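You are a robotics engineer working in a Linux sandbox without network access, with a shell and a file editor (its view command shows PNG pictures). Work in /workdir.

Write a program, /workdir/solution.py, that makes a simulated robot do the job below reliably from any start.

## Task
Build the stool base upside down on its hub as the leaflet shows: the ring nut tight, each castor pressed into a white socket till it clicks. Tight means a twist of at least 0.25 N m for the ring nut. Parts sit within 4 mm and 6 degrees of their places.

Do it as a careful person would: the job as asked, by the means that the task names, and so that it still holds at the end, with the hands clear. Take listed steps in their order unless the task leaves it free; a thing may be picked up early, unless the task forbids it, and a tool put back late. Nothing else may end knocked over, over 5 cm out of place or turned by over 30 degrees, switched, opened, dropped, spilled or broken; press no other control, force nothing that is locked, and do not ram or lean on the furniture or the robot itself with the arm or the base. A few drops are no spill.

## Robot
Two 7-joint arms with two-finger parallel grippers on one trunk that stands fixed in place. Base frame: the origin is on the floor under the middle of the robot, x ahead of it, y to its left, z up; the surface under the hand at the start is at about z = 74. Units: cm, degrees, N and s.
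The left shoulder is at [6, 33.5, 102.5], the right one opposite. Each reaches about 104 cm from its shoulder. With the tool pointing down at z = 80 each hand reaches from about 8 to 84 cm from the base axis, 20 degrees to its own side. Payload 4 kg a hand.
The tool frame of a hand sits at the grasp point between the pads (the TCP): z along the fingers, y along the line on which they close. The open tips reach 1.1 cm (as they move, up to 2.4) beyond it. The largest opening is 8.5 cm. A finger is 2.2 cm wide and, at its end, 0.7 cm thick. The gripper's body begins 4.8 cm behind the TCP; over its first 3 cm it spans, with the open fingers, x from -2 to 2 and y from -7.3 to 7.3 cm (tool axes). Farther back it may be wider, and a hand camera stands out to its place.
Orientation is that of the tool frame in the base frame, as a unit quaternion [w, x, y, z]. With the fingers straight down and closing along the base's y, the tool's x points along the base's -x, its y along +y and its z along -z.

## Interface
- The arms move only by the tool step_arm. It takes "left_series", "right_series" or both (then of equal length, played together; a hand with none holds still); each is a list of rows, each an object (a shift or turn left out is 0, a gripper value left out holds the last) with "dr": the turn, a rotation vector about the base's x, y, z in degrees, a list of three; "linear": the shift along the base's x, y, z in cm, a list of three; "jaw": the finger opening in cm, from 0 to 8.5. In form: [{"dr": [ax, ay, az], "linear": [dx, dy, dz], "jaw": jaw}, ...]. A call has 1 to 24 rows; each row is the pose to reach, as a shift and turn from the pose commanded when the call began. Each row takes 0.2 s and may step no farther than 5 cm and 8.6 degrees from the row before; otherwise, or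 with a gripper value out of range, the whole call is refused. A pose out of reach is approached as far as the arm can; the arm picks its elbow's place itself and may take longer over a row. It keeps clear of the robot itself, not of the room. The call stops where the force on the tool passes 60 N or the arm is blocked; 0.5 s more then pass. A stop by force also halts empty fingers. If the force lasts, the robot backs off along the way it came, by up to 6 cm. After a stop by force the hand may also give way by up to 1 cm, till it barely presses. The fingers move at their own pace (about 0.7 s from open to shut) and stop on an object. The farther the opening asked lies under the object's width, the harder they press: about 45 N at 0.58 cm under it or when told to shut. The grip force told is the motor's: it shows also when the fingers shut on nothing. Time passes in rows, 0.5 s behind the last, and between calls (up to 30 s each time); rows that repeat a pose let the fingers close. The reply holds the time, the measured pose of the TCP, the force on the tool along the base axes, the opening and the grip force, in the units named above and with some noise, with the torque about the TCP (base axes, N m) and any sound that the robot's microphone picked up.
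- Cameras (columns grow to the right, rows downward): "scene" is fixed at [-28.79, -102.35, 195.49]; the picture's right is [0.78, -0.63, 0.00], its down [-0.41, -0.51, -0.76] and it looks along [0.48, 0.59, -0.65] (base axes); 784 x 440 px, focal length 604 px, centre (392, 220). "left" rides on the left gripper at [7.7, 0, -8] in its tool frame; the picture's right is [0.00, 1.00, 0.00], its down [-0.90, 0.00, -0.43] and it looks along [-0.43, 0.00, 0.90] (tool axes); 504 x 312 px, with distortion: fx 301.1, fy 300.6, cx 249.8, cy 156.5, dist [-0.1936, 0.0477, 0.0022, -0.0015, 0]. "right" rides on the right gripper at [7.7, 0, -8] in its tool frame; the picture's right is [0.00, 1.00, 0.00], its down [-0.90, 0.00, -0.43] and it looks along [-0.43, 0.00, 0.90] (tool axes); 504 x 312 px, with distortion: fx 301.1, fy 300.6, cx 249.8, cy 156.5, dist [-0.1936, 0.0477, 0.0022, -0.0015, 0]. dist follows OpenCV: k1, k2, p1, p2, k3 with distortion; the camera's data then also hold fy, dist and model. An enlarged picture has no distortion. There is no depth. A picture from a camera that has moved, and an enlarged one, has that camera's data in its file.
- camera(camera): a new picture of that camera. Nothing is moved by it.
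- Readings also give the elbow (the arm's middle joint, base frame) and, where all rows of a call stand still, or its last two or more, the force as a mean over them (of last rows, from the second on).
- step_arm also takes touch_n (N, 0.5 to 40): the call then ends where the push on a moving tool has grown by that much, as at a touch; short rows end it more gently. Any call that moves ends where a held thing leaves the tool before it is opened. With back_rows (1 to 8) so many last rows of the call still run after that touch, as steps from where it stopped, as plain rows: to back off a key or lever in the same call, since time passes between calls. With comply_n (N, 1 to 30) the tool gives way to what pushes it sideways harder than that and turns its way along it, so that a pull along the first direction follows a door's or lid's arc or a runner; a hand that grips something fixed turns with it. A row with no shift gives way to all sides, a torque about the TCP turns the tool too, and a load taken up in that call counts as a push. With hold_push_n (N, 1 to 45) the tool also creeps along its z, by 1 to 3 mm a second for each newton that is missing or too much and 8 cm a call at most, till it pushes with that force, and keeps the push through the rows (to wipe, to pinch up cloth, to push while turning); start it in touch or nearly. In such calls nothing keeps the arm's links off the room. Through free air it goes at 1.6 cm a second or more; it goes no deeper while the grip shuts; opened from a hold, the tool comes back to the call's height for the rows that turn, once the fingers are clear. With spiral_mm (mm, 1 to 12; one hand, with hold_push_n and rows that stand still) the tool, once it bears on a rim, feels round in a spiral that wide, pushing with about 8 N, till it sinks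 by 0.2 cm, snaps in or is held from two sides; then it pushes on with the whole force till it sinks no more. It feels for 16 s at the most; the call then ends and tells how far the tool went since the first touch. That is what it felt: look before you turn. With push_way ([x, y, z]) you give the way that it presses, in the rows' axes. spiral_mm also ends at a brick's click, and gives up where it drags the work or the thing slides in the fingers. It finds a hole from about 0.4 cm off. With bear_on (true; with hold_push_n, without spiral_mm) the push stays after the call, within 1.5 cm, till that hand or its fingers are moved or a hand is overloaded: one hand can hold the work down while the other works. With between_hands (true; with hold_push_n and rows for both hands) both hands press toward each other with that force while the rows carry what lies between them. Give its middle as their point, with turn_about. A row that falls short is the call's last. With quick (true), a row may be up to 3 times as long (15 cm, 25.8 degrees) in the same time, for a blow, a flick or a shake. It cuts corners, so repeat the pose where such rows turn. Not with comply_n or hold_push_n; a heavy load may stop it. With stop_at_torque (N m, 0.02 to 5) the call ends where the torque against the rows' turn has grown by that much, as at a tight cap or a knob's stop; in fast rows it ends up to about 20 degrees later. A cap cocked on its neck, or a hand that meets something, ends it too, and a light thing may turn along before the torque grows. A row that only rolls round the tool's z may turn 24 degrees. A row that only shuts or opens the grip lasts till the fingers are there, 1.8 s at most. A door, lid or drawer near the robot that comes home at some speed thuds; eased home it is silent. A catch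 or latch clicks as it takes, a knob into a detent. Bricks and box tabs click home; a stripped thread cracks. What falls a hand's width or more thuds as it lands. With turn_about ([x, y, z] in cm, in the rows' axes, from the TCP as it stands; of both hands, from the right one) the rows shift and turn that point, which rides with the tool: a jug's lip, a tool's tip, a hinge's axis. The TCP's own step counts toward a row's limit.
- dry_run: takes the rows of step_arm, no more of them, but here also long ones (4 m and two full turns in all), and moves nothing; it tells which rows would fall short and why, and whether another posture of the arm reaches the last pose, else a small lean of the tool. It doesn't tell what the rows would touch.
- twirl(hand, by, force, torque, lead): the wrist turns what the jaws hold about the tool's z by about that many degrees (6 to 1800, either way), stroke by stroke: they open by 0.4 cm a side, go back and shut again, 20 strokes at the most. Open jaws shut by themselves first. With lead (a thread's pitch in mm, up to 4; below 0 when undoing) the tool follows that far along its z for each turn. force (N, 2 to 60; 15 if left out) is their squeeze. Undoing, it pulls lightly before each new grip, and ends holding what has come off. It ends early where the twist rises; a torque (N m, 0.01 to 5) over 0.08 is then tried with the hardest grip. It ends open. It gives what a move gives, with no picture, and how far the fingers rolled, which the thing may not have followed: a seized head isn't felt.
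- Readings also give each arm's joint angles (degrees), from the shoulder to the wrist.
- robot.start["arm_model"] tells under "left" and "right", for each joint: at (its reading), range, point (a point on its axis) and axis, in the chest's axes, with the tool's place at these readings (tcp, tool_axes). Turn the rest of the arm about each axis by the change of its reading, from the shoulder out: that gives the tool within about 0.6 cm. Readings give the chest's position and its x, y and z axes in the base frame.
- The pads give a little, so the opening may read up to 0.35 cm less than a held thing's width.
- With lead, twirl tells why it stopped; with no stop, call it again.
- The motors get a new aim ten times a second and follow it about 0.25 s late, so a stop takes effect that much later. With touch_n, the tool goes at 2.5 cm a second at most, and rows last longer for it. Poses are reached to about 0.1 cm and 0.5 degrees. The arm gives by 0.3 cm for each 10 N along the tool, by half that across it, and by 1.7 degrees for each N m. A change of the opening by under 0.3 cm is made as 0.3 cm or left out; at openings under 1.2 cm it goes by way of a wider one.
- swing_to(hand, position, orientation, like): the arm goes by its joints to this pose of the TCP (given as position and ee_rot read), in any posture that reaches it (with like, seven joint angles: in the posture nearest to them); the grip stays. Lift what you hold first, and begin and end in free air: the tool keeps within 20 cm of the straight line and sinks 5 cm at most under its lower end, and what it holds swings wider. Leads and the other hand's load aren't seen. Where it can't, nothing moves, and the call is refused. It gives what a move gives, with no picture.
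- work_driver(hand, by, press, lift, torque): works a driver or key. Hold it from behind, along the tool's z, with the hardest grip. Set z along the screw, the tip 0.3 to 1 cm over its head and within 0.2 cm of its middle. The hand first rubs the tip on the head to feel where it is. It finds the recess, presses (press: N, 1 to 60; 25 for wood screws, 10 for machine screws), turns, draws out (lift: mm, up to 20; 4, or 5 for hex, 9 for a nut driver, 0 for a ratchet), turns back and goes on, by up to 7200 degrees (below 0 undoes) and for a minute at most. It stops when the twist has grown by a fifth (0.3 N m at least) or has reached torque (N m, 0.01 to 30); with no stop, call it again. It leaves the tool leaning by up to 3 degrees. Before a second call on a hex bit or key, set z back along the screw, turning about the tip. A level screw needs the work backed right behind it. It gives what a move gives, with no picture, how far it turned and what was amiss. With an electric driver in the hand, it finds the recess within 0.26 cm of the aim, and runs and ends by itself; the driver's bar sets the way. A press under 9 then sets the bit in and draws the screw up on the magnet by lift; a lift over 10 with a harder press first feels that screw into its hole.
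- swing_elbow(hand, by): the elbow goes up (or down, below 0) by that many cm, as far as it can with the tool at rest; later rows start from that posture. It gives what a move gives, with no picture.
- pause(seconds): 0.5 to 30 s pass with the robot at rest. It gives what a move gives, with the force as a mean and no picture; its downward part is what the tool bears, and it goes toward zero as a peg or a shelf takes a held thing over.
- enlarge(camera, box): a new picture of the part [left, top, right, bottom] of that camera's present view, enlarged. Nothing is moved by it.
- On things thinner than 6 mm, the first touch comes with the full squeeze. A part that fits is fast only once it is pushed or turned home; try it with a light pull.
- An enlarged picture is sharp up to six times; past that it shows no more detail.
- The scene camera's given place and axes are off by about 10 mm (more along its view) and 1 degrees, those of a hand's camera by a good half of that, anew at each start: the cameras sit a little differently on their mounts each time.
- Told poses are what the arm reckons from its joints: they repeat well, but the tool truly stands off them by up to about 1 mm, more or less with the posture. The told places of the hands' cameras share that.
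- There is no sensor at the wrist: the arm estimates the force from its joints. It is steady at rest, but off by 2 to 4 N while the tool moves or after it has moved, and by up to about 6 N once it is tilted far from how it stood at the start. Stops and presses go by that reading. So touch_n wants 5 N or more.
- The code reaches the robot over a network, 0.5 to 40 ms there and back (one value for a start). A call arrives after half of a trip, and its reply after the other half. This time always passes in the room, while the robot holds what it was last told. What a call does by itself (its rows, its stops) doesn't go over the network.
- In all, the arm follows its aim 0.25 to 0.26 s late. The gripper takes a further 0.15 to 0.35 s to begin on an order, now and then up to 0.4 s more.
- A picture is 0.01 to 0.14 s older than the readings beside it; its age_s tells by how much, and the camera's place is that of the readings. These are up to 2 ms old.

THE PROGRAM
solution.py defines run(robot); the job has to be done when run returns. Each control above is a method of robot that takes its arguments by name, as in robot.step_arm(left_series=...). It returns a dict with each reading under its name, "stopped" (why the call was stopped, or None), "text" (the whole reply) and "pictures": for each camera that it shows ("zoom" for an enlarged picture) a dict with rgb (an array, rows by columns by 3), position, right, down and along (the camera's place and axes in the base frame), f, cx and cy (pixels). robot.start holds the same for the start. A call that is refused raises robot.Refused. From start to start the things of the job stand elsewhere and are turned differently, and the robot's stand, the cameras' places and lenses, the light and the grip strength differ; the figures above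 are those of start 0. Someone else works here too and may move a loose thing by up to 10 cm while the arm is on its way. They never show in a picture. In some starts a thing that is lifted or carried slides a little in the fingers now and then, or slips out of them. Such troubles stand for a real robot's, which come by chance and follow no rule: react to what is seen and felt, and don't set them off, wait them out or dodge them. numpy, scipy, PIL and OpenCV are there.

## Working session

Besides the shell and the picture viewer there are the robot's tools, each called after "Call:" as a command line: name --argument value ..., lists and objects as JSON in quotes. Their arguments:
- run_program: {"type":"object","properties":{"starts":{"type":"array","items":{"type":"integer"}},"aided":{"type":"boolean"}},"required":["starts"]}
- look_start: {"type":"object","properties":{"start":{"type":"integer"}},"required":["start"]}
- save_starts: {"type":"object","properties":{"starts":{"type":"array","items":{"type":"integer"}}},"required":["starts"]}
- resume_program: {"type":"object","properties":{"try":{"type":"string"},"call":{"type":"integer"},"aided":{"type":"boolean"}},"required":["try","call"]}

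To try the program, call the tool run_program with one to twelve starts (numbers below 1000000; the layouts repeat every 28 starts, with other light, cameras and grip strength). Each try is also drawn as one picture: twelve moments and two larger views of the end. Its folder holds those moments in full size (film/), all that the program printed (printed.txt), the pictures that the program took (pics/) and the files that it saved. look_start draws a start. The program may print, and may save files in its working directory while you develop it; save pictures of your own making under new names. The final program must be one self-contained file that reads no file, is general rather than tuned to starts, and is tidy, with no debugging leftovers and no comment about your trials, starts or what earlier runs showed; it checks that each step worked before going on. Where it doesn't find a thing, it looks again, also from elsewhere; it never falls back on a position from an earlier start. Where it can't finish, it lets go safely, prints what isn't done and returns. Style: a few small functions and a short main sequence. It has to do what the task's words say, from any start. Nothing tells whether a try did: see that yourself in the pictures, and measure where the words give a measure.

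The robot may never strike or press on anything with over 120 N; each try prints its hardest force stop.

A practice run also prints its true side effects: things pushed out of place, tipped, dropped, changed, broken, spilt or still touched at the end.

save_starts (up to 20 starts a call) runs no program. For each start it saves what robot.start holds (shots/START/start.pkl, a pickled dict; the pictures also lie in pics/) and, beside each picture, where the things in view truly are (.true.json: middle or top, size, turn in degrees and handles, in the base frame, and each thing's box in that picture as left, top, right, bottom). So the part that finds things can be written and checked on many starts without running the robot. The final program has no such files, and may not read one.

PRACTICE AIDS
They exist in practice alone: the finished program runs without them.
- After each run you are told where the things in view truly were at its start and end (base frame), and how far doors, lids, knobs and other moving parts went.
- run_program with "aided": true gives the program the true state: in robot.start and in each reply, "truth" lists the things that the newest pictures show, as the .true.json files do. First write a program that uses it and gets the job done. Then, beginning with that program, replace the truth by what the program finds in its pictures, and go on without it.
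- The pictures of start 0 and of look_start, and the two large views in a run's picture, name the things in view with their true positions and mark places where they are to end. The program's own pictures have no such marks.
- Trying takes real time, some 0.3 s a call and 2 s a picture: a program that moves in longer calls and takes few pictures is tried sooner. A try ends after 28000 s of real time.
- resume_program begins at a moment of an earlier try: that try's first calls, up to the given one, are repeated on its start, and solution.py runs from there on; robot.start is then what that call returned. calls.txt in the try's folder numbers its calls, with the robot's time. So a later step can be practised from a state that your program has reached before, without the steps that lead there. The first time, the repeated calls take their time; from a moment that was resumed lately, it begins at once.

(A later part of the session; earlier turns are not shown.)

```bash
cd /workdir && sed -n 1440,1840p solution.py
```

```text
        return min(put(spin(Z, np.arange(0, 360, 15)), np.outer(np.arange(1, 8), X)).reshape(-1, 3), key=rubbing)

    def meeting(self, hand, part, grip, second):
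        """The cost, and the part's pose in the air, for passing it from a hand with one grip to the other with a second."""
        a, b, other = grip.held[:3, 2], second.held[:3, 2], self.other(hand)
        giver = [(fingers(round(grip.opening, 1)), grip.held), (WRIST, grip.held)]
        taker = put(second.held @ pose(np.outer([0, -4, -8], Z)), hand_points(second.opening + 2))
        if not 70 < angle(a, b) < 110 or clearance(taker, giver).min() < 1.5:
            return np.inf, None
        across, up = hand.side * unit(b - a), -unit(a + b)
        poses = MEETINGS @ inv(frame(part.shape.middle, [np.cross(across, up), across, up]))
        costs = sum(hand.effort(poses @ grip.held @ off) + other.effort(poses @ second.held @ off) for off in (pose(), APART))
        return costs.min() + second.cost, poses[costs.argmin()]

    def relay(self, parts, goals):
        """For an overturned leg, which no hand can right by itself: the plans of the hand that lifts it and of the one that takes it."""
        for leg in [part for part in parts if part.kind is LEG and part.pose[2, 2] < 0.6]:
            for cost, hand, grip in sorted(self.picks(leg, leg.pose, LEG.grips), key=lambda pick: pick[0])[:30]:
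                seconds = [(self.meeting(hand, leg, grip, second)[0], self.other(hand), second) for second in LEG.grips if second.firm and second.cost < 3]
                plan = next(self.plans(leg, seconds, goals), None)
                if plan and cost + plan.cost < HINDRANCE:
                    return Plan(cost, hand, leg, grip, self.meeting(hand, leg, grip, plan.grip)[1]), plan

    # ------------------------------------------------------------ handling

    def take(self, hand, part, grip):
        """Shut the fingers on a part, and make sure that it comes up with them."""
        T = part.pose @ grip.pose
        hand.jaw(grip.opening)
        hand.reach(raised(T, 3.5), 0.15)
        hand.move(T, 0.5, touch_n=12)
        if norm((hand.pose - T)[:3, 3]) > 0.4:
            raise Trouble(f"the fingers met something over the {part.kind.name}")
        hand.jaw(0)
        leeway = 0.35 if grip.firm and grip.opening < grip.width + PLAY + 0.1 else 0.9
        if abs(hand.gap - grip.width) < leeway:
            if (shift := self.way_out(part, put(T, hand_points(hand.gap)))).any():
                hand.move(pose(shift) @ T, 0.5, touch_n=15)
                T = hand.pose
            hand.reach(raised(T, 2), 1, pace=0.7)
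        if abs(hand.gap - grip.width) >= leeway:
            if hand.gap < 1:
                self.forget(part)
            hand.move(T, 0.3, touch_n=10)
            hand.jaw(grip.opening)
            raise Trouble(f"the {part.kind.name} wasn't caught")
        hand.held, hand.clicked, part.in_hand = part, False, inv(grip.held)
        hand.reach(raised(T, HOVER), pace=1)

    def keep_off_edge(self, hand):
        """Near the table's edge, raise a load on a slant toward the middle of the board, as far as there is room."""
        for inward in np.arange(min(self.hub[0, 3] - 6 - hand.pose[0, 3], 15), 2, -4):
            T = hand.above(pose(inward * X) @ hand.pose)
            path = pose(np.linspace(0 * X, (T - hand.pose)[:3, 3], 12)) @ hand.pose
            if hand.posture(T[None])[1] > 5 and clearance(put(path, hand.points()), self.obstacles(hand)).min() > 1.5:
                if stopped := hand.move(T):
                    raise Trouble(f"the {hand.name} hand was stopped: {stopped}")
                return

    def grab(self, plan):
        """Pick a part up as planned, unless a close look shows that it lies otherwise."""
        _, hand, part, grip, _ = plan
        expected = part.pose
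        self.go(hand, raised(part.pose @ grip.pose, HOVER), HOVER)
        hand.jaw(8.5)
        views = self.sight(hand, part.middle, part.shape.radius + 1)
        if not self.inspect(part, views[:1], 0.53):
            self.forget(part)
            self.look_for(part.kind, part.middle)
            return False
        if part.kind is CASTOR:
            part.pose = with_stem(part.pose, views, self.things(part))
        T = part.pose @ grip.pose
        room, slack = clearance(hand.sweep(T, grip), self.things(part)).min(), hand.posture(raised(T[None], HOVER), HOVER)[1]
        if norm(turn_between(expected, part.pose)) > 12 or room < 0 or slack < 0:
            return False
        self.take(hand, part, grip)
        self.keep_off_edge(hand)
        return True

    def let_go(self, hand):
        part, hand.held = hand.held, None
        part.pose, part.in_hand, part.handled = hand.pose @ part.in_hand, None, True
        hand.jaw(hand.gap + PLAY)

    def put_down(self, hand, goal):
        """Lay the held part down at a goal or, if it proves to sit otherwise in the fingers, at any free place."""
        part, expected = hand.held, hand.held.in_hand
        self.go(hand, raised(goal @ inv(expected), 4), 4)
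        self.in_fingers(hand, self.sight(hand, put(hand.pose @ expected, part.shape.middle), part.shape.radius + 1.5))
        if norm(turn_between(expected, part.in_hand)) > 12:
            goal = self.place_for(hand)
            self.go(hand, raised(goal @ inv(part.in_hand), 4), 4)
        hand.move(raised(goal @ inv(part.in_hand), -0.1), 0.3, touch_n=10)
        self.let_go(hand)
        hand.reach(raised(hand.pose, HOVER))

    def pass_on(self, giver, taker):
        """Pick a part up and pass it from one hand to the other as their plans say, unless it proves to lie otherwise."""
        (_, hand, part, grip, T), (_, other, _, second, _) = giver, taker
        if not self.grab(giver):
            return False
        self.go(hand, T @ grip.held @ APART)
        other.travel(T @ second.held @ APART, self.things() + self.bounds + [(part.shape, hand.pose @ part.in_hand), (WRIST, hand.pose)])
        hand.reach(T @ grip.held, pace=2)
        try:
            if not self.in_fingers(hand, self.sight(hand, put(T, part.shape.middle), part.shape.radius + 2)):
                raise Trouble(f"the {part.kind.name} can't be made out in the fingers")
            T = hand.pose @ part.in_hand @ second.held
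            other.jaw(second.opening + 2)
            other.reach(T @ pose(-5 * Z), pace=2)
            other.reach(T, 0.2, pace=0.5, touch_n=12)
            other.jaw(0)
            if abs(other.gap - second.width) > 0.6:
                other.jaw(second.opening)
                raise Trouble(f"the {part.kind.name} wasn't passed on")
            self.let_go(hand)
            other.held, other.clicked, part.in_hand = part, False, inv(second.held)
        finally:
            for each in sorted(self.hands, key=lambda each: each.held is part):
                each.reach(each.pose @ APART, pace=2)
        return True

    def set_aside(self, part, goals=None, depth=2):
        """Move a part, or what hinders that, to a free place, if it may be to one from which it is easily brought to a goal."""
        def total(plan):
            onward = goals is not None and self.plan(part, plan.goal, goals)
            return plan.cost + (onward.cost if onward else 50)
        picks = (self.picks(part, part.pose, part.kind.grips)
                 or self.picks(part, part.pose, list(rough_grips(part.shape, part.pose, self.things(*self.loose())))))
        if not picks:
            return False
        places, costs = self.free_places(part, inv(min(picks, key=lambda pick: pick[0])[2].held))
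        if relay := self.relay([part], places[costs == 0]):
            if self.pass_on(*relay):
                self.put_down(relay[1].hand, relay[1].goal)
            return True
        plans = islice(self.plans(part, picks, places, costs), 1 if goals is None else 24)
        if not (plan := min(plans, key=total, default=None)):
            return False
        if hindrances := self.hindrances(plan):
            return depth > 0 and any(self.set_aside(other, None, depth - 1) for other in hindrances)
        if self.grab(plan):
            self.put_down(plan.hand, plan.goal)
        return True

    def fetch(self, kind, goals):
        """Take up a part of a kind in a grip that suits one of the goals, first moving it or other parts as needed.

        What can't be gripped at all is taken to have been mistaken."""
        for _ in range(10):
            if not self.loose(kind):
                self.look_for(kind, self.hub[:3, 3])
            parts = self.loose(kind)
            if relay := self.relay(parts, goals):
                if self.pass_on(*relay):
                    return relay[1]
                continue
            plan = min(filter(None, (self.plan(part, part.pose, goals) for part in parts)), key=lambda plan: plan.cost, default=None)
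            hindrances = self.hindrances(plan) if plan else []
            movers = hindrances + [part for part in parts if not (plan and part.handled)]
            if plan and not hindrances:
                if self.grab(plan):
                    return plan
            elif not any(self.set_aside(part, goals if part in parts else None) for part in movers):
                for part in hindrances or parts:
                    self.forget(part)
                if not plan:
                    break
        raise Trouble(f"no {kind.name} could be picked up")

    def line_up(self, hand, base, seats, height):
        """Bring the held part to a height over one of its seats in the base's frame, going by both cameras; gives that seat."""
        part, seat = hand.held, None
        for _ in range(7):
            if fresh := seat is None:
                if (goal := self.handiest(hand, base.pose @ seats)) is None:
                    raise Trouble(f"the {part.kind.name} can't be brought to its place as it is held")
                seat = inv(base.pose) @ goal
                self.go(hand, raised(base.pose @ seat @ inv(part.in_hand), height + 2.5), height + 2.5)
            expected, goal = hand.pose @ part.in_hand, base.pose @ seat
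            views = self.sight(hand, (expected + goal)[:3, 3] / 2, min(part.shape.radius, 4.5) + 2 + 1.5 * fresh)
            if not self.in_fingers(hand, self.register(base, views, part, expected)):
                raise Trouble(f"the {part.kind.name} can't be made out in the fingers")
            T = hand.pose @ part.in_hand
            if norm(turn_between(expected, T)) > 12:
                seat = None
                continue
            if part.kind is not LEG:
                seat = seat @ spin(Z, turn_between(pose(), inv(goal) @ T)[2])
            goal = base.pose @ seat
            hand.reach(raised(goal @ inv(part.in_hand), height), 0.15)
            if not fresh and norm((T - goal)[:2, 3]) + norm(turn_between(T, goal)) / 10 < 0.3:
                return seat
        raise Trouble(f"the {part.kind.name} couldn't be lined up")

    def release(self, hand):
        """Lift a hand off its work and put down what it still holds; gives the part that it has lost, if any."""
        hand.call("pause", seconds=1)
        if lost := hand.gap < 1 and hand.held:
            self.let_go(hand)
            self.parts.remove(lost)
        if hand.pose[2, 3] < TRAVEL_HEIGHT - 2:
            hand.move(raised(hand.pose, HOVER), 0.5, touch_n=20)
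        if hand.held:
            self.put_down(hand, self.place_for(hand))
        return lost

    def recover(self):
        """After a trouble: empty the hands, and look afresh where they were at work and for what they have lost."""
        for hand in self.hands:
            place, at_work = hand.pose[:3, 3], hand.held or hand.pose[2, 3] < TRAVEL_HEIGHT
            if lost := self.release(hand):
                self.look_for(lost.kind, place)
            elif at_work:
                self.look_round(place)


# ---------------------------------------------------------------- the job

YAWS = spin(Z, np.arange(0, 360, 15))
TWIST = 0.5     # N m, for the ring nut


def lower(hand, goal):
    """Lower the held part toward its goal till it bears on something; tells how far over the goal it is then."""
    hand.move(raised(goal @ inv(hand.held.in_hand), -0.25), 0.25, touch_n=10)
    return (hand.pose @ hand.held.in_hand - goal)[2, 3]


def insert(bench, hand, base, seats, height, slack=0.35):
    """Line the held part up and lower it into a seat, feeling round if it bears on the rim; gives that seat."""
    for attempt in range(3):
        seat = bench.line_up(hand, base, seats, height)
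        if (left := lower(hand, base.pose @ seat)) > slack and attempt:
            hand.step([{}] * 2, hold_push_n=10, spiral_mm=3, push_way=[0, 0, -1])
            left = lower(hand, base.pose @ seat)
        if left < slack or hand.clicked:
            return seat
        hand.move(raised(hand.pose, height), 0.5, touch_n=20)
    raise Trouble(f"the {hand.held.kind.name} wouldn't go in")


def press(hand):
    """Press the held part down, harder each time, till it clicks. The aim leans inward, as the arm gives outward."""
    way = 0.15 * unit((hand.shoulder - hand.pose[:3, 3]) * (1, 1, 0)) - Z
    for preload, force in ((0, 25), (0, 40), (1, 40)):
        if preload and not hand.clicked:
            hand.step([{"linear": (preload * way).tolist()}])
        if not hand.clicked:
            hand.step([{"linear": (0.3 * k * way).tolist()} for k in range(1, 25)], touch_n=force)
    if not hand.clicked:
        raise Trouble(f"the {hand.held.kind.name} didn't click")


def back_off(hand):
    hand.reach(raised(hand.pose, HOVER), pace=2)
    hand.jaw(8.5)


def confirm(bench, hand, part, base, seat):
    """Make sure, from other sides too if need be, that a part is seen in its seat."""
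    for heading in (None, -40, 150):
        part.pose = base.pose @ seat
        if heading:
            bench.face(hand, part.middle, 28, heading, 25)
        views = bench.register(base, bench.sight(hand, part.middle, part.shape.radius + 3), part, part.pose)
        if bench.inspect(part, views, 0.48) and part.sits_at(base.pose @ seat):
            return
    raise Trouble(f"the {part.kind.name} doesn't sit in its place")


def leave(bench, hand, base, seat):
    """Let go of a part, lift the hand and make sure that it has stayed in its seat; gives it."""
    part = hand.held
    bench.let_go(hand)
    back_off(hand)
    confirm(bench, hand, part, base, seat)
    return part


def clear_seats(bench):
    """Move aside what lies where the legs are to go."""
    for _ in range(8):
        blockers = bench.in_the_way(put(bench.hub @ SEATS, LEG.shape.skin), 2, *bench.loose(LEG))
        if not any(bench.set_aside(part) for part in blockers):
            return


def fit_leg(bench):
    clear_seats(bench)
    _, hand, _, _, goal = bench.fetch(LEG, np.array([bench.hub @ seat for _, seat in bench.vacancies(LEG)]))
    seat = insert(bench, hand, bench.hub_part, inv(bench.hub) @ goal[None], 4.3)
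    leave(bench, hand, bench.hub_part, seat).fitted = True


def lay_plate(bench):
    hand = bench.fetch(PLATE, bench.hub @ YAWS).hand
    leave(bench, hand, bench.hub_part, insert(bench, hand, bench.hub_part, YAWS, 4)).fitted = True


def start_nut(bench):
    """Lay the ring nut on the thread, unless it is there; gives it."""
    for nut in bench.loose(NUT):
        if norm(nut.middle - put(bench.hub, (NUT_LOOSE + NUT_HOME) / 2 * Z)) < 0.8:
            return nut
    seats = raised(YAWS, NUT_LOOSE + 0.2)
    hand = bench.fetch(NUT, bench.hub @ seats).hand
    return leave(bench, hand, bench.hub_part, raised(insert(bench, hand, bench.hub_part, seats, 2), -0.2))


def screw_nut(bench):
    nut = start_nut(bench)
    grips = tool_pose(put(bench.hub, (NUT_LOOSE + 1.4) * Z), np.arange(0, 360, 30))
    _, hand, T = min(((effort, hand, T) for hand in bench.hands for effort, T in zip(hand.effort(grips), grips)), key=lambda way: way[0])
    bench.go(hand, raised(T, 4), 4)
    hand.jaw(7.6)
    hand.reach(T, 0.15, pace=0.5, touch_n=12)
    if not any("torque" in str(hand.call("twirl", hand=hand.name, by=720, force=15, torque=TWIST, lead=2.5)["stopped"]) for _ in range(4)):
        raise Trouble("the ring nut doesn't get tight")
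    back_off(hand)
    confirm(bench, hand, nut, bench.hub_part, NUT.seats[0])
    nut.fitted = True


def fit_socket(bench):
    leg, seat = bench.vacancies(SOCKET)[0]
    seats = raised(seat @ YAWS, 1)          # the fingers let it drop the last bit
    hand = bench.fetch(SOCKET, leg.pose @ seats).hand
    leave(bench, hand, leg, raised(insert(bench, hand, leg, seats, 1.8, 0.45), -1)).fitted = True


def fit_castor(bench):
    socket, seat = bench.vacancies(CASTOR)[0]
    _, hand, castor, _, _ = bench.fetch(CASTOR, socket.pose @ seat @ YAWS)
    seat = insert(bench, hand, socket, seat @ YAWS, 2.7, 0.8)
    press(hand)
    bench.let_go(hand)
    castor.pose, castor.fitted = socket.pose @ seat, True
    back_off(hand)


def ease_back(bench, leg):
    """Draw a leg that rides on a cheek of its cradle back into line by shutting the fingers where it should be."""
    outer = [grip for grip in LEG.grips if grip.firm and grip.pose[0, 3] > 8 and grip.opening == grip.width + PLAY]
    _, hand, grip = min(bench.picks(leg, leg.pose, outer), key=lambda pick: pick[0])
    bench.go(hand, raised(leg.pose @ grip.pose, HOVER), HOVER)
    hand.jaw(grip.opening + 2)
    hand.reach(leg.pose @ grip.pose, pace=0.5, touch_n=12)
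    hand.jaw(0)
    hand.jaw(grip.opening + 2)
    back_off(hand)


def check_legs(bench):
    """Make sure that all legs still rest in their cradles."""
    for hand in bench.hands:
        bench.park(hand)
    views = [hand.watch(bench.hub[:3, 3], 20) for hand in bench.hands]
    for leg in bench.fitted(LEG):
        leg.pose = min(bench.hub @ SEATS, key=lambda seat: norm(seat - leg.pose))
        seen, support = track(LEG.shape, leg.pose, views, bench.things(leg), (0.1, 0.4, 0.3, 1, 2, 3), leg.pose)
        if support > 0.4 and abs(put(inv(leg.pose) @ seen, BOSS)[1]) > 0.7:
            ease_back(bench, leg)
            raise Trouble("a leg had left its cradle")


def persist(bench, step, kind=None):
    """Do a step, as long as it is still called for; after a trouble, sort things out and try again."""
    for bench.setbacks in range(10):
        try:
            if bench.setbacks:
                bench.recover()
            if kind is None or bench.vacancies(kind):
                step(bench)
            return
        except (Trouble, ValueError) as trouble:
            print(f"{step.__name__}: {trouble}")
    raise Trouble(f"{step.__name__} failed time and again")


STEPS = ((LEG, fit_leg), (PLATE, lay_plate), (NUT, screw_nut), (SOCKET, fit_socket), (CASTOR, fit_castor))


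def run(robot):
    bench = Bench(robot)
    try:
        persist(bench, Bench.survey)
        for kind, step in STEPS:
            while bench.vacancies(kind):
                persist(bench, step, kind)
        persist(bench, check_legs)
        print("The stool base is built.")
    except Trouble as trouble:
        left = [f"{count} x {kind.name}" for kind, _ in STEPS if (count := kind.count - len(bench.fitted(kind)))]
        print(f"Gave up, as {trouble}. Not fitted: {', '.join(left) or 'a leg that has left its cradle'}.")
    for hand in bench.hands:
        with suppress(Trouble):
            bench.release(hand)
        with suppress(Trouble):
            bench.park(hand)
```

Call:
run_program --starts '[164,165,166,167,168,169,170,171,172,173,174,175]' --aided false

```text
start 164: the program ran to its end; ended at 1785 s after 1218 calls; force stops 0; side effects: none; picture: runs/046_start164/film.png
truly, at the start (base frame, cm): stool leg middle [49.0, 43.2, 77.8], turned 84.0 degrees; white socket middle [83.1, -19.9, 76.1], turned -11.0 degrees; stool leg middle [56.3, 44.8, 77.8], turned 90.0 degrees; white socket middle [67.3, -21.9, 76.1], turned 91.0 degrees; stool leg middle [62.4, 44.8, 77.8], turned 90.0 degrees; white socket middle [73.2, -22.1, 76.1], turned -90.0 degrees; stool leg middle [74.8, 34.2, 76.8], turned 2.0 degrees; white socket middle [75.2, -37.6, 75.2], turned 61.0 degrees; stool leg middle [80.5, 43.2, 76.8], turned 27.0 degrees; white socket middle [76.1, -32.2, 76.1], turned 111.0 degrees; clamp plate middle [51.2, -12.1, 75.4], turned -90.0 degrees; stool castor middle [45.7, -21.9, 76.5], turned 97.0 degrees; stool castor middle [59.9, 1.3, 76.9], turned -79.0 degrees; stool castor middle [65.8, -26.6, 76.9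], turned 134.0 degrees; stool castor middle [66.9, -15.0, 76.9], turned 120.0 degrees; stool castor middle [50.5, -35.1, 76.1], turned -9.0 degrees
truly, at the end (base frame, cm): stool leg middle [57.8, 5.3, 78.4], turned -145.0 degrees; white socket middle [73.8, 30.0, 80.5], turned 69.0 degrees; stool leg middle [58.1, 19.1, 78.4], turned 143.0 degrees; white socket middle [51.9, 1.1, 80.5], turned -59.0 degrees; stool leg middle [71.4, 23.2, 78.4], turned 71.0 degrees; white socket middle [52.4, 23.5, 80.5], turned 13.0 degrees; stool leg middle [71.3, 0.9, 78.4], turned -70.0 degrees; stool leg middle [79.3, 11.9, 78.4], turned -1.0 degrees; white socket middle [73.7, -5.9, 80.5], turned -162.0 degrees; clamp plate middle [67.6, 12.0, 79.4], turned -2.0 degrees; stool castor middle [72.9, 29.2, 83.1], turned -137.0 degrees; stool castor middle [51.1, 23.3, 83.1], turned -171.0 degrees; stool castor middle [85.4, 11.4, 83.1], turned -163.0 degrees; stool castor middle [51.2, 2.1, 83.1], turned 127.0 degrees; stool castor middle [72.8, -5.1, 83.1], turned 140.0 degrees; ring nut middle [67.5, 12.0, 80.9], turned 53.0 degrees
fit_castor: the left hand fell short
fit_castor: the left hand was stopped: stopped in row 1 (left hand): the arm was blocked (hand on something outside); the commanded pose is now the measured one
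fit_castor: the left hand was stopped: stopped in row 1 (left hand): the arm was blocked (hand on something outside); the commanded pose is now the measured one
The stool base is built.

start 165: the program ran to its end; ended at 1465 s after 1077 calls; force stops 0; side effects: none; picture: runs/046_start165/film.png
truly, at the start (base frame, cm): stool leg middle [50.2, 44.8, 77.8], turned 90.0 degrees; white socket middle [78.4, -13.3, 76.1], turned -118.0 degrees; stool leg middle [56.3, 44.8, 77.8], turned 90.0 degrees; white socket middle [62.1, -10.9, 76.1], turned 87.0 degrees; stool leg middle [62.4, 44.8, 77.8], turned 90.0 degrees; white socket middle [81.2, -18.2, 76.1], turned 84.0 degrees; stool leg middle [71.6, 42.7, 77.8], turned 75.0 degrees; white socket middle [68.7, -35.0, 74.9], turned 175.0 degrees; stool leg middle [84.2, 37.8, 76.8], turned 48.0 degrees; white socket middle [52.2, -36.6, 75.2], turned 157.0 degrees; clamp plate middle [54.5, -12.8, 75.4], turned -90.0 degrees; stool castor middle [75.5, -33.8, 76.7], turned -90.0 degrees; stool castor middle [58.9, -4.0, 76.9], turned 122.0 degrees; stool castor middle [60.1, -35.3, 76.0], turned 180.0 degrees; stool castor middle [58.8, -23.2, 78.4], turned 0.0 degrees; stool castor middle [64.9, -26.0, 76.9], turned -27.0 degrees
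truly, at the end (base frame, cm): stool leg middle [58.2, 19.1, 78.4], turned 143.0 degrees; white socket middle [73.8, 30.0, 80.5], turned -14.0 degrees; stool leg middle [57.9, 5.3, 78.4], turned -145.0 degrees; white socket middle [86.5, 11.7, 80.5], turned 136.0 degrees; stool leg middle [71.0, 0.8, 78.4], turned -72.0 degrees; white socket middle [52.0, 1.1, 80.5], turned -170.0 degrees; stool leg middle [71.4, 23.2, 78.4], turned 71.0 degrees; white socket middle [52.5, 23.5, 80.5], turned 81.0 degrees; stool leg middle [79.3, 11.8, 78.4], turned -1.0 degrees; clamp plate middle [67.5, 12.1, 79.4], turned 152.0 degrees; stool castor middle [73.4, 28.9, 83.1], turned -107.0 degrees; stool castor middle [51.3, 23.0, 83.1], turned -157.0 degrees; stool castor middle [50.8, 1.3, 83.1], turned 171.0 degrees; stool castor middle [87.6, 12.3, 83.1], turned 29.0 degrees; stool castor middle [72.6, -7.2, 83.1], turned -117.0 degrees; ring nut middle [67.5, 12.0, 80.9], turned 20.0 degrees
The stool base is built.

start 166: the program ran to its end; ended at 1494 s after 1130 calls; force stops 0; side effects: none; picture: runs/046_start166/film.png
truly, at the start (base frame, cm): stool leg middle [50.2, 34.8, 77.8], turned 90.0 degrees; white socket middle [66.9, -32.7, 76.1], turned -86.0 degrees; stool leg middle [56.3, 34.8, 77.8], turned 90.0 degrees; white socket middle [84.4, -25.7, 76.1], turned 93.0 degrees; stool leg middle [62.4, 34.8, 77.8], turned 90.0 degrees; white socket middle [72.9, -25.9, 76.1], turned 111.0 degrees; stool leg middle [68.5, 34.8, 77.8], turned 90.0 degrees; white socket middle [61.7, -17.0, 76.1], turned -26.0 degrees; stool leg middle [80.3, 37.3, 76.4], turned 101.0 degrees; white socket middle [73.7, -46.6, 75.2], turned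 160.0 degrees; clamp plate middle [51.3, -23.6, 75.4], turned 84.0 degrees; stool castor middle [48.9, -14.6, 76.9], turned 74.0 degrees; stool castor middle [56.5, -12.0, 76.9], turned -134.0 degrees; stool castor middle [59.3, -51.2, 77.2], turned -35.0 degrees; stool castor middle [58.8, -33.2, 78.4], turned 0.0 degrees; stool castor middle [63.4, -11.9, 76.9], turned 23.0 degrees
truly, at the end (base frame, cm): stool leg middle [58.0, 9.2, 78.4], turned 143.0 degrees; white socket middle [73.0, -16.2, 80.5], turned -103.0 degrees; stool leg middle [71.3, 13.2, 78.4], turned 71.0 degrees; white socket middle [86.5, 1.9, 80.5], turned 129.0 degrees; stool leg middle [70.9, -9.3, 78.4], turned -73.0 degrees; white socket middle [52.0, -9.0, 80.5], turned 119.0 degrees; stool leg middle [79.3, 1.9, 78.4], turned -1.0 degrees; white socket middle [52.3, 13.5, 80.5], turned 121.0 degrees; stool leg middle [57.9, -4.8, 78.4], turned -145.0 degrees; white socket middle [73.7, 20.0, 80.5], turned 148.0 degrees; clamp plate middle [67.5, 2.0, 79.4], turned 110.0 degrees; stool castor middle [72.7, -15.0, 83.1], turned 106.0 degrees; stool castor middle [73.1, 19.0, 83.1], turned -123.0 degrees; stool castor middle [52.5, -7.9, 83.1], turned 65.0 degrees; stool castor middle [87.5, 2.5, 83.1], turned 31.0 degrees; stool castor middle [51.1, 13.3, 83.1], turned -171.0 degrees
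fit_leg: the right hand was stopped: stopped in row 1 (right hand): the held thing left the tool; the commanded pose is now the measured one
The stool base is built.

start 167: the program ran to its end; ended at 1462 s after 1108 calls; force stops 0; side effects: none; picture: runs/046_start167/film.png
truly, at the start (base frame, cm): stool leg middle [50.2, 39.8, 77.8], turned 90.0 degrees; white socket middle [69.1, -29.7, 76.1], turned 60.0 degrees; stool leg middle [56.3, 39.8, 77.8], turned 90.0 degrees; white socket middle [80.2, -29.3, 76.1], turned -38.0 degrees; stool leg middle [62.4, 39.8, 77.8], turned 90.0 degrees; white socket middle [74.1, -25.8, 76.1], turned -46.0 degrees; stool leg middle [68.5, 39.8, 77.8], turned 90.0 degrees; white socket middle [62.6, -42.9, 75.2], turned -84.0 degrees; stool leg middle [81.9, -5.7, 76.8], turned -115.0 degrees; white socket middle [66.9, -42.0, 75.2], turned 11.0 degrees; clamp plate middle [51.4, -21.5, 75.4], turned -77.0 degrees; stool castor middle [49.9, -40.5, 77.3], turned 136.0 degrees; stool castor middle [65.0, -4.4, 76.9], turned -77.0 degrees; stool castor middle [48.5, -51.6, 75.3], turned 145.0 degrees; stool castor middle [63.3, -20.2, 77.0], turned 85.0 degrees; stool castor middle [72.2, -42.2, 76.0], turned 93.0 degrees
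truly, at the end (base frame, cm): stool leg middle [58.1, 14.1, 78.4], turned 142.0 degrees; stool leg middle [71.1, 18.2, 78.4], turned 72.0 degrees; white socket middle [73.3, 25.1, 80.5], turned 64.0 degrees; stool leg middle [71.1, -4.3, 78.4], turned -73.0 degrees; white socket middle [52.4, 18.5, 80.5], turned -6.0 degrees; stool leg middle [57.9, 0.1, 78.4], turned -145.0 degrees; white socket middle [73.2, -11.2, 80.5], turned -68.0 degrees; stool leg middle [79.3, 6.8, 78.4], turned -1.0 degrees; white socket middle [52.0, -4.0, 80.5], turned -103.0 degrees; clamp plate middle [67.5, 7.0, 79.4], turned -118.0 degrees; stool castor middle [53.2, -3.9, 83.1], turned 5.0 degrees; stool castor middle [51.2, 18.2, 83.1], turned -169.0 degrees; stool castor middle [74.0, -10.3, 83.1], turned 50.0 degrees; stool castor middle [72.4, 24.3, 83.1], turned -137.0 degrees; stool castor middle [85.7, 5.9, 83.1], turned -136.0 degrees; ring nut middle [67.5, 7.0, 80.9], turned 22.0 degrees
fit_leg: the leg wasn't caught
The stool base is built.

start 168: the program ran to its end; ended at 1504 s after 1127 calls; force stops 0; side effects: none; picture: runs/046_start168/film.png
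truly, at the start (base frame, cm): stool leg middle [50.0, 33.4, 76.8], turned 82.0 degrees; white socket middle [69.7, -15.7, 76.1], turned -155.0 degrees; stool leg middle [56.3, 39.8, 77.8], turned 90.0 degrees; white socket middle [75.4, -22.8, 76.1], turned 99.0 degrees; stool leg middle [62.4, 39.8, 77.8], turned 90.0 degrees; white socket middle [71.6, -29.5, 76.1], turned 0.0 degrees; stool leg middle [76.2, 36.5, 76.8], turned 156.0 degrees; white socket middle [74.6, -41.0, 75.2], turned 146.0 degrees; stool leg middle [84.2, -9.0, 76.8], turned -50.0 degrees; white socket middle [78.0, -31.8, 76.1], turned 66.0 degrees; clamp plate middle [54.5, -17.8, 75.4], turned -90.0 degrees; stool castor middle [53.3, -44.0, 76.0], turned 79.0 degrees; stool castor middle [53.2, -21.2, 77.9], turned -116.0 degrees; stool castor middle [67.2, -10.4, 76.9], turned 118.0 degrees; stool castor middle [58.8, -28.2, 78.4], turned 0.0 degrees; stool castor middle [66.5, -30.5, 77.0], turned 87.0 degrees
truly, at the end (base frame, cm): stool leg middle [71.1, 18.3, 78.4], turned 72.0 degrees; white socket middle [73.4, 25.1, 80.5], turned -161.0 degrees; stool leg middle [58.0, 14.1, 78.4], turned 143.0 degrees; white socket middle [52.3, 18.4, 80.5], turned -154.0 degrees; stool leg middle [57.9, 0.2, 78.4], turned -145.0 degrees; white socket middle [52.0, -3.9, 80.5], turned -47.0 degrees; stool leg middle [79.2, 7.1, 78.4], turned 0.0 degrees; stool leg middle [71.1, -4.2, 78.4], turned -73.0 degrees; white socket middle [73.3, -11.0, 80.5], turned 86.0 degrees; clamp plate middle [67.5, 7.1, 79.4], turned 162.0 degrees; stool castor middle [85.6, 6.2, 83.1], turned -134.0 degrees; stool castor middle [72.5, 25.9, 83.1], turned 136.0 degrees; stool castor middle [52.7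, 19.6, 83.1], turned 70.0 degrees; stool castor middle [72.2, -10.5, 83.1], turned 155.0 degrees; stool castor middle [52.5, -5.1, 83.1], turned -69.0 degrees; ring nut middle [67.5, 7.1, 80.9], turned 52.0 degrees
fit_leg: the left hand was stopped: stopped in row 5 (left hand): the held thing left the tool; the commanded pose is now the measured one
fit_socket: the right arm's swing was stopped: stopped (right hand): the held thing left the tool; the commanded pose is now the measured one
The stool base is built.

start 169: the program ran to its end; ended at 1299 s after 1015 calls; force stops 0; side effects: none; picture: runs/046_start169/film.png
truly, at the start (base frame, cm): stool leg middle [50.2, 44.8, 77.8], turned 90.0 degrees; white socket middle [78.6, -13.6, 76.1], turned -70.0 degrees; stool leg middle [56.3, 44.8, 77.8], turned 90.0 degrees; white socket middle [71.6, -15.7, 76.1], turned 69.0 degrees; stool leg middle [62.4, 44.8, 77.8], turned 90.0 degrees; white socket middle [83.1, -13.5, 76.1], turned -175.0 degrees; stool leg middle [84.5, 25.9, 76.8], turned -90.0 degrees; white socket middle [77.7, -37.4, 75.2], turned 62.0 degrees; stool leg middle [78.1, 47.1, 76.8], turned 30.0 degrees; white socket middle [76.5, -32.4, 76.1], turned 171.0 degrees; clamp plate middle [53.0, -14.5, 75.4], turned -8.0 degrees; stool castor middle [45.5, -35.7, 76.0], turned 44.0 degrees; stool castor middle [60.1, -25.9, 76.9], turned -13.0 degrees; stool castor middle [62.3, -2.9, 76.9], turned -70.0 degrees; stool castor middle [68.7, -22.5, 76.9], turned -94.0 degrees; stool castor middle [65.1, -37.0, 76.0], turned -124.0 degrees
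truly, at the end (base frame, cm): stool leg middle [71.4, 23.2, 78.4], turned 71.0 degrees; white socket middle [73.8, 30.1, 80.5], turned 37.0 degrees; stool leg middle [58.2, 19.2, 78.4], turned 143.0 degrees; white socket middle [86.5, 11.7, 80.5], turned 79.0 degrees; stool leg middle [57.8, 5.4, 78.4], turned -145.0 degrees; white socket middle [51.9, 1.2, 80.5], turned 3.0 degrees; stool leg middle [70.9, 0.8, 78.4], turned -73.0 degrees; white socket middle [52.4, 23.5, 80.5], turned 138.0 degrees; stool leg middle [79.2, 11.8, 78.4], turned -1.0 degrees; clamp plate middle [67.5, 12.1, 79.4], turned -116.0 degrees; stool castor middle [73.1, 29.1, 83.1], turned -124.0 degrees; stool castor middle [52.7, 0.3, 83.1], turned -53.0 degrees; stool castor middle [72.5, -7.1, 83.1], turned -119.0 degrees; stool castor middle [52.9, 22.4, 83.1], turned -67.0 degrees; stool castor middle [85.3, 11.4, 83.1], turned -165.0 degrees; ring nut middle [67.5, 12.1, 80.9], turned 80.0 degrees
screw_nut: the fingers met something over the ring nut
The stool base is built.

start 170: the program ran to its end; ended at 1520 s after 1119 calls; force stops 0; side effects: none; picture: runs/046_start170/film.png
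truly, at the start (base frame, cm): stool leg middle [50.6, 30.2, 76.8], turned 86.0 degrees; white socket middle [59.8, -34.9, 76.1], turned -95.0 degrees; stool leg middle [56.3, 34.8, 77.8], turned 90.0 degrees; white socket middle [63.7, -34.8, 76.1], turned -73.0 degrees; stool leg middle [62.4, 34.8, 77.8], turned 90.0 degrees; white socket middle [82.2, -34.6, 76.1], turned 33.0 degrees; stool leg middle [68.5, 34.8, 77.8], turned 90.0 degrees; white socket middle [47.9, -45.6, 75.2], turned -170.0 degrees; stool leg middle [83.0, 29.7, 76.8], turned 120.0 degrees; white socket middle [72.4, -48.9, 75.2], turned 168.0 degrees; clamp plate middle [50.3, -19.0, 75.4], turned -83.0 degrees; stool castor middle [61.1, -12.5, 76.9], turned -32.0 degrees; stool castor middle [53.1, -34.8, 77.8], turned 126.0 degrees; stool castor middle [58.1, -48.1, 76.0], turned -3.0 degrees; stool castor middle [65.6, -29.2, 76.9], turned 108.0 degrees; stool castor middle [77.7, -47.7, 76.0], turned 71.0 degrees
truly, at the end (base frame, cm): stool leg middle [79.3, 2.0, 78.4], turned -1.0 degrees; white socket middle [52.0, -8.9, 80.5], turned 124.0 degrees; stool leg middle [71.3, 13.1, 78.4], turned 71.0 degrees; white socket middle [52.4, 13.5, 80.5], turned 70.0 degrees; stool leg middle [57.9, -4.8, 78.4], turned -145.0 degrees; white socket middle [86.6, 1.9, 80.5], turned 92.0 degrees; stool leg middle [58.1, 9.1, 78.4], turned 143.0 degrees; white socket middle [73.4, -16.1, 80.5], turned 121.0 degrees; stool leg middle [71.2, -9.2, 78.4], turned -72.0 degrees; white socket middle [73.8, 20.0, 80.5], turned -154.0 degrees; clamp plate middle [67.6, 2.1, 79.4], turned -77.0 degrees; stool castor middle [51.0, -8.2, 83.1], turned 145.0 degrees; stool castor middle [87.7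, 2.2, 83.1], turned 14.0 degrees; stool castor middle [51.2, 13.0, 83.1], turned -155.0 degrees; stool castor middle [73.0, 18.9, 83.1], turned -124.0 degrees; stool castor middle [72.7, -15.0, 83.1], turned 122.0 degrees
fit_leg: the leg can't be made out in the fingers
The stool base is built.

start 171: the program ran to its end; ended at 1634 s after 1179 calls; force stops 0; side effects: none; picture: runs/046_start171/film.png
truly, at the start (base frame, cm): stool leg middle [50.2, 34.8, 77.8], turned 90.0 degrees; white socket middle [67.7, -22.4, 76.1], turned -1.0 degrees; stool leg middle [56.3, 34.8, 77.8], turned 90.0 degrees; white socket middle [73.2, -22.2, 76.1], turned 102.0 degrees; stool leg middle [62.4, 34.8, 77.8], turned 90.0 degrees; white socket middle [68.7, -27.1, 76.1], turned -97.0 degrees; stool leg middle [81.0, 14.3, 76.8], turned -135.0 degrees; white socket middle [79.5, -41.6, 76.1], turned -6.0 degrees; stool leg middle [73.8, 35.4, 77.8], turned 76.0 degrees; white socket middle [63.6, -15.9, 76.1], turned -63.0 degrees; clamp plate middle [54.5, -22.8, 75.4], turned -90.0 degrees; stool castor middle [61.4, -9.5, 76.9], turned -12.0 degrees; stool castor middle [56.3, -32.0, 77.8], turned -63.0 degrees; stool castor middle [67.2, -46.5, 76.0], turned -171.0 degrees; stool castor middle [81.2, -33.2, 76.9], turned 58.0 degrees; stool castor middle [64.8, -35.5, 76.9], turned -29.0 degrees
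truly, at the end (base frame, cm): stool leg middle [58.1, 9.2, 78.4], turned 143.0 degrees; white socket middle [73.8, 20.0, 80.5], turned 54.0 degrees; stool leg middle [57.9, -4.7, 78.4], turned -145.0 degrees; white socket middle [52.0, -8.8, 80.5], turned 171.0 degrees; stool leg middle [71.3, 13.2, 78.4], turned 71.0 degrees; white socket middle [73.1, -16.0, 80.5], turned -102.0 degrees; stool leg middle [79.4, 1.9, 78.4], turned -1.0 degrees; white socket middle [52.4, 13.5, 80.5], turned 55.0 degrees; stool leg middle [71.0, -9.2, 78.4], turned -73.0 degrees; white socket middle [86.6, 1.8, 80.5], turned -13.0 degrees; clamp plate middle [67.5, 2.1, 79.4], turned -15.0 degrees; stool castor middle [73.1, 19.0, 83.1], turned -121.0 degrees; stool castor middle [87.7, 2.1, 83.1], turned 15.0 degrees; stool castor middle [71.9, -16.1, 83.1], turned -178.0 degrees; stool castor middle [51.5, -7.7, 83.1], turned 111.0 degrees; stool castor middle [51.2, 13.3, 83.1], turned -171.0 degrees
fit_socket: the socket wasn't caught
fit_castor: the right hand was stopped: stopped in row 5 (right hand): the held thing left the tool; the commanded pose is now the measured one
The stool base is built.

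start 172: the program ran to its end; ended at 1554 s after 1145 calls; force stops 0; side effects: none; picture: runs/046_start172/film.png
truly, at the start (base frame, cm): stool leg middle [47.7, 30.6, 77.4], turned 66.0 degrees; white socket middle [78.2, -33.4, 76.1], turned -119.0 degrees; stool leg middle [56.3, 29.8, 77.8], turned 90.0 degrees; white socket middle [76.5, -25.5, 76.1], turned 34.0 degrees; stool leg middle [63.6, 24.1, 76.8], turned -103.0 degrees; white socket middle [84.2, -27.4, 76.1], turned -139.0 degrees; stool leg middle [84.7, 21.2, 76.8], turned 72.0 degrees; white socket middle [77.8, -44.5, 76.1], turned -10.0 degrees; stool leg middle [74.6, 29.8, 77.8], turned 90.0 degrees; white socket middle [83.0, -46.1, 76.1], turned -156.0 degrees; clamp plate middle [54.5, -27.8, 75.4], turned -90.0 degrees; stool castor middle [51.8, -52.4, 77.2], turned -170.0 degrees; stool castor middle [46.4, -51.5, 76.0], turned 48.0 degrees; stool castor middle [66.3, -51.0, 76.1], turned -122.0 degrees; stool castor middle [58.8, -38.2, 78.4], turned 0.0 degrees; stool castor middle [45.9, -37.8, 76.0], turned -111.0 degrees
truly, at the end (base frame, cm): stool leg middle [58.1, 4.1, 78.4], turned 143.0 degrees; white socket middle [73.2, -21.0, 80.5], turned -35.0 degrees; stool leg middle [57.9, -9.7, 78.4], turned -145.0 degrees; white socket middle [52.3, 8.4, 80.5], turned 163.0 degrees; stool leg middle [79.4, -3.1, 78.4], turned -1.0 degrees; white socket middle [73.7, 15.0, 80.5], turned -108.0 degrees; stool leg middle [71.1, -14.2, 78.4], turned -73.0 degrees; stool leg middle [71.4, 8.2, 78.4], turned 71.0 degrees; white socket middle [86.6, -3.2, 80.5], turned -92.0 degrees; clamp plate middle [67.6, -3.0, 79.4], turned 135.0 degrees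; stool castor middle [51.7, -15.0, 83.1], turned -101.0 degrees; stool castor middle [72.8, -22.2, 83.1], turned -106.0 degrees; stool castor middle [72.9, 14.2, 83.1], turned -136.0 degrees; stool castor middle [87.7, -2.9, 83.1], turned 15.0 degrees; stool castor middle [52.5, 9.6, 83.1], turned 84.0 degrees; ring nut middle [67.6, -3.0, 80.9], turned 105.0 degrees
fit_castor: the castor can't be brought to its place as it is held
The stool base is built.

start 173: the program ran to its end; ended at 1386 s after 1061 calls; force stops 0; side effects: none; picture: runs/046_start173/film.png
truly, at the start (base frame, cm): stool leg middle [49.3, 20.6, 76.8], turned 94.0 degrees; white socket middle [73.2, -28.5, 76.1], turned -90.0 degrees; stool leg middle [56.3, 29.8, 77.8], turned 90.0 degrees; white socket middle [78.0, -34.7, 76.1], turned -123.0 degrees; stool leg middle [62.4, 29.8, 77.8], turned 90.0 degrees; white socket middle [83.8, -40.2, 76.1], turned 150.0 degrees; stool leg middle [82.2, 6.7, 76.8], turned -47.0 degrees; white socket middle [82.7, -53.1, 75.2], turned 135.0 degrees; stool leg middle [73.9, 26.3, 76.8], turned 147.0 degrees; white socket middle [75.6, -50.5, 74.9], turned 8.0 degrees; clamp plate middle [51.5, -26.1, 75.4], turned 90.0 degrees; stool castor middle [60.8, -52.8, 76.0], turned 26.0 degrees; stool castor middle [63.2, -16.1, 76.9], turned 49.0 degrees; stool castor middle [70.3, -43.7, 76.9], turned 101.0 degrees; stool castor middle [61.2, -37.9, 76.9], turned 94.0 degrees; stool castor middle [54.4, -50.9, 76.1], turned -85.0 degrees
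truly, at the end (base frame, cm): stool leg middle [79.4, -3.0, 78.4], turned -1.0 degrees; white socket middle [73.5, -21.0, 80.5], turned 51.0 degrees; stool leg middle [58.1, 4.0, 78.4], turned 143.0 degrees; white socket middle [86.6, -3.1, 80.5], turned -56.0 degrees; stool leg middle [58.1, -9.8, 78.4], turned -145.0 degrees; white socket middle [52.2, -13.9, 80.5], turned -91.0 degrees; stool leg middle [71.2, -14.2, 78.4], turned -72.0 degrees; white socket middle [73.7, 15.0, 80.5], turned -163.0 degrees; stool leg middle [71.3, 8.2, 78.4], turned 71.0 degrees; white socket middle [52.3, 8.4, 80.5], turned -102.0 degrees; clamp plate middle [67.6, -2.9, 79.4], turned -120.0 degrees; stool castor middle [51.8, -12.8, 83.1], turned 111.0 degrees; stool castor middle [52.8, 9.5, 83.1], turned 69.0 degrees; stool castor middle [73.3, 13.8, 83.1], turned -108.0 degrees; stool castor middle [72.7, -21.9, 83.1], turned -132.0 degrees; stool castor middle [86.0, -4.1, 83.1], turned -120.0 degrees
The stool base is built.

start 174: the program ran to its end; ended at 1683 s after 1242 calls; force stops 0; side effects: none; picture: runs/046_start174/film.png
truly, at the start (base frame, cm): stool leg middle [50.2, 44.8, 77.8], turned 90.0 degrees; white socket middle [76.7, -12.3, 76.1], turned 129.0 degrees; stool leg middle [56.3, 44.8, 77.8], turned 90.0 degrees; white socket middle [73.5, -20.3, 76.1], turned -28.0 degrees; stool leg middle [62.4, 44.8, 77.8], turned 90.0 degrees; white socket middle [68.7, -24.5, 76.1], turned 135.0 degrees; stool leg middle [81.1, 23.9, 76.8], turned -75.0 degrees; white socket middle [63.8, -7.9, 76.1], turned -91.0 degrees; stool leg middle [75.7, 42.7, 76.8], turned 132.0 degrees; white socket middle [78.7, -31.9, 76.1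], turned -94.0 degrees; clamp plate middle [55.4, -12.2, 75.4], turned -88.0 degrees; stool castor middle [59.6, -39.9, 77.2], turned 56.0 degrees; stool castor middle [51.8, -23.2, 78.4], turned 0.0 degrees; stool castor middle [72.1, -30.3, 77.2], turned -148.0 degrees; stool castor middle [58.8, -23.2, 78.4], turned 0.0 degrees; stool castor middle [66.6, -35.2, 76.1], turned -146.0 degrees
truly, at the end (base frame, cm): stool leg middle [71.0, 23.3, 78.4], turned 72.0 degrees; white socket middle [73.3, 30.2, 80.5], turned 113.0 degrees; stool leg middle [58.0, 19.0, 78.4], turned 143.0 degrees; white socket middle [52.1, 0.8, 80.5], turned -3.0 degrees; stool leg middle [58.0, 5.0, 78.4], turned -144.0 degrees; stool leg middle [79.3, 12.2, 78.4], turned 0.0 degrees; white socket middle [86.5, 12.2, 80.5], turned -14.0 degrees; stool leg middle [71.3, 0.9, 78.4], turned -72.0 degrees; white socket middle [52.2, 23.2, 80.5], turned -26.0 degrees; clamp plate middle [67.5, 12.1, 79.4], turned -41.0 degrees; stool castor middle [52.9, 1.8, 83.1], turned 52.0 degrees; stool castor middle [72.3, -5.7, 83.1], turned 167.0 degrees; stool castor middle [72.6, 29.1, 83.1], turned -123.0 degrees; stool castor middle [87.6, 12.8, 83.1], turned 30.0 degrees; stool castor middle [52.7, 22.1, 83.1], turned -67.0 degrees; ring nut middle [67.5, 12.0, 80.9], turned -7.0 degrees
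fit_leg: the left hand was stopped: stopped in row 5 (left hand): the held thing left the tool; the commanded pose is now the measured one
lay_plate: the plate wasn't caught
fit_castor: the right hand was stopped: stopped in row 1 (right hand): the held thing left the tool; the commanded pose is now the measured one
fit_castor: the right hand was stopped: stopped in row 5 (right hand): the held thing left the tool; the commanded pose is now the measured one
The stool base is built.

start 175: the program ran to its end; ended at 2771 s after 1738 calls; force stops 0; side effects: none; picture: runs/046_start175/film.png
truly, at the start (base frame, cm): stool leg middle [50.2, 44.8, 77.8], turned 90.0 degrees; white socket middle [78.7, -19.2, 76.1], turned -83.0 degrees; stool leg middle [56.3, 44.8, 77.8], turned 90.0 degrees; white socket middle [71.5, -20.9, 76.1], turned -154.0 degrees; stool leg middle [62.4, 44.8, 77.8], turned 90.0 degrees; white socket middle [82.9, -23.7, 76.1], turned 156.0 degrees; stool leg middle [81.4, 35.4, 76.8], turned -106.0 degrees; white socket middle [82.1, -32.7, 76.1], turned 72.0 degrees; stool leg middle [68.8, 37.9, 76.8], turned 88.0 degrees; white socket middle [66.5, -42.2, 74.9], turned 110.0 degrees; clamp plate middle [54.5, -12.8, 75.4], turned -90.0 degrees; stool castor middle [53.8, -37.8, 76.0], turned -174.0 degrees; stool castor middle [63.5, -45.1, 76.0], turned 119.0 degrees; stool castor middle [58.8, -30.5, 78.4], turned 0.0 degrees; stool castor middle [63.4, -23.2, 76.9], turned 139.0 degrees; stool castor middle [66.4, -36.9, 77.2], turned 176.0 degrees
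truly, at the end (base frame, cm): stool leg middle [71.4, 23.2, 78.4], turned 71.0 degrees; white socket middle [73.2, -6.0, 80.5], turned -115.0 degrees; stool leg middle [58.1, 19.2, 78.4], turned 143.0 degrees; white socket middle [86.5, 11.7, 80.5], turned -61.0 degrees; stool leg middle [57.8, 5.3, 78.4], turned -145.0 degrees; white socket middle [52.0, 1.1, 80.5], turned -47.0 degrees; stool leg middle [79.3, 11.8, 78.4], turned -1.0 degrees; white socket middle [73.8, 30.0, 80.5], turned 154.0 degrees; stool leg middle [71.0, 0.8, 78.4], turned -73.0 degrees; white socket middle [52.3, 23.5, 80.5], turned -29.0 degrees; clamp plate middle [67.6, 12.1, 79.4], turned -2.0 degrees; stool castor middle [52.8, 22.4, 83.1], turned -65.0 degrees; stool castor middle [85.4, 12.0, 83.1], turned 165.0 degrees; stool castor middle [71.9, -6.0, 83.1], turned 179.0 degrees; stool castor middle [73.0, 29.0, 83.1], turned -126.0 degrees; stool castor middle [51.5, 2.3, 83.1], turned 111.0 degrees
fit_socket: the socket wasn't caught
fit_castor: a castor is missing
fit_castor: a castor is missing
The stool base is built.
```

```bash
cd /workdir && cmp solution.py v/final_c.py && echo same; cat dev/ends.py; python dev/ends.py 046; ls runs/046_start164; grep -n -i -E "stopped|blocked" runs/046_start164/calls.txt | cut -c1-300 | tail -30; head -5 runs/046_start164/calls.txt | cut -c1-300
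```

```text
same
import sys,glob,cv2,os,json,numpy as np
ims=[]
for d in sorted(glob.glob('/workdir/runs/%s_*'%sys.argv[1])):
    ns=sorted(int(os.path.basename(f).split('_')[0]) for f in glob.glob(d+'/pics/*_zoom.png'))[-4:]
    T=[(cv2.imread(d+f'/pics/{k:03d}_zoom.png'),json.load(open(d+f'/pics/{k:03d}_zoom.json'))) for k in ns]; f=T[0][1]['f']
    cs=np.array([(np.array([(0,0),im.shape[1::-1]])-(j['cx'],j['cy']))*f/j['f'] for im,j in T])
    lo,hi=cs[:,0].min(0),cs[:,1].max(0);W,H=520,330;s=min(W/(hi-lo)[0],H/(hi-lo)[1]);c=np.zeros((H,W,3),np.uint8)
    for (im,j),(p,q) in zip(T,cs):
        p,q=np.round((p-lo)*s).astype(int),np.minimum(np.round((q-lo)*s).astype(int),(W,H));c[p[1]:q[1],p[0]:q[0]]=cv2.resize(im,tuple(int(v) for v in q-p),interpolation=cv2.INTER_AREA)
    c=c[::-1,::-1].copy();cv2.putText(c,d.split('start')[1],(5,30),0,0.7,(0,255,255),2);ims.append(c)
while len(ims)%3: ims.append(0*ims[0])
cv2.imwrite('/workdir/v/a.png',np.vstack([np.hstack(ims[i:i+3]) for i in range(0,len(ims),3)]))
calls.txt
film
film.png
pics
printed.txt
solution.py
1 14.6 s swing_to
2 24.1 s swing_to
3 25.1 s pause
4 25.2 s enlarge
5 25.2 s enlarge
```

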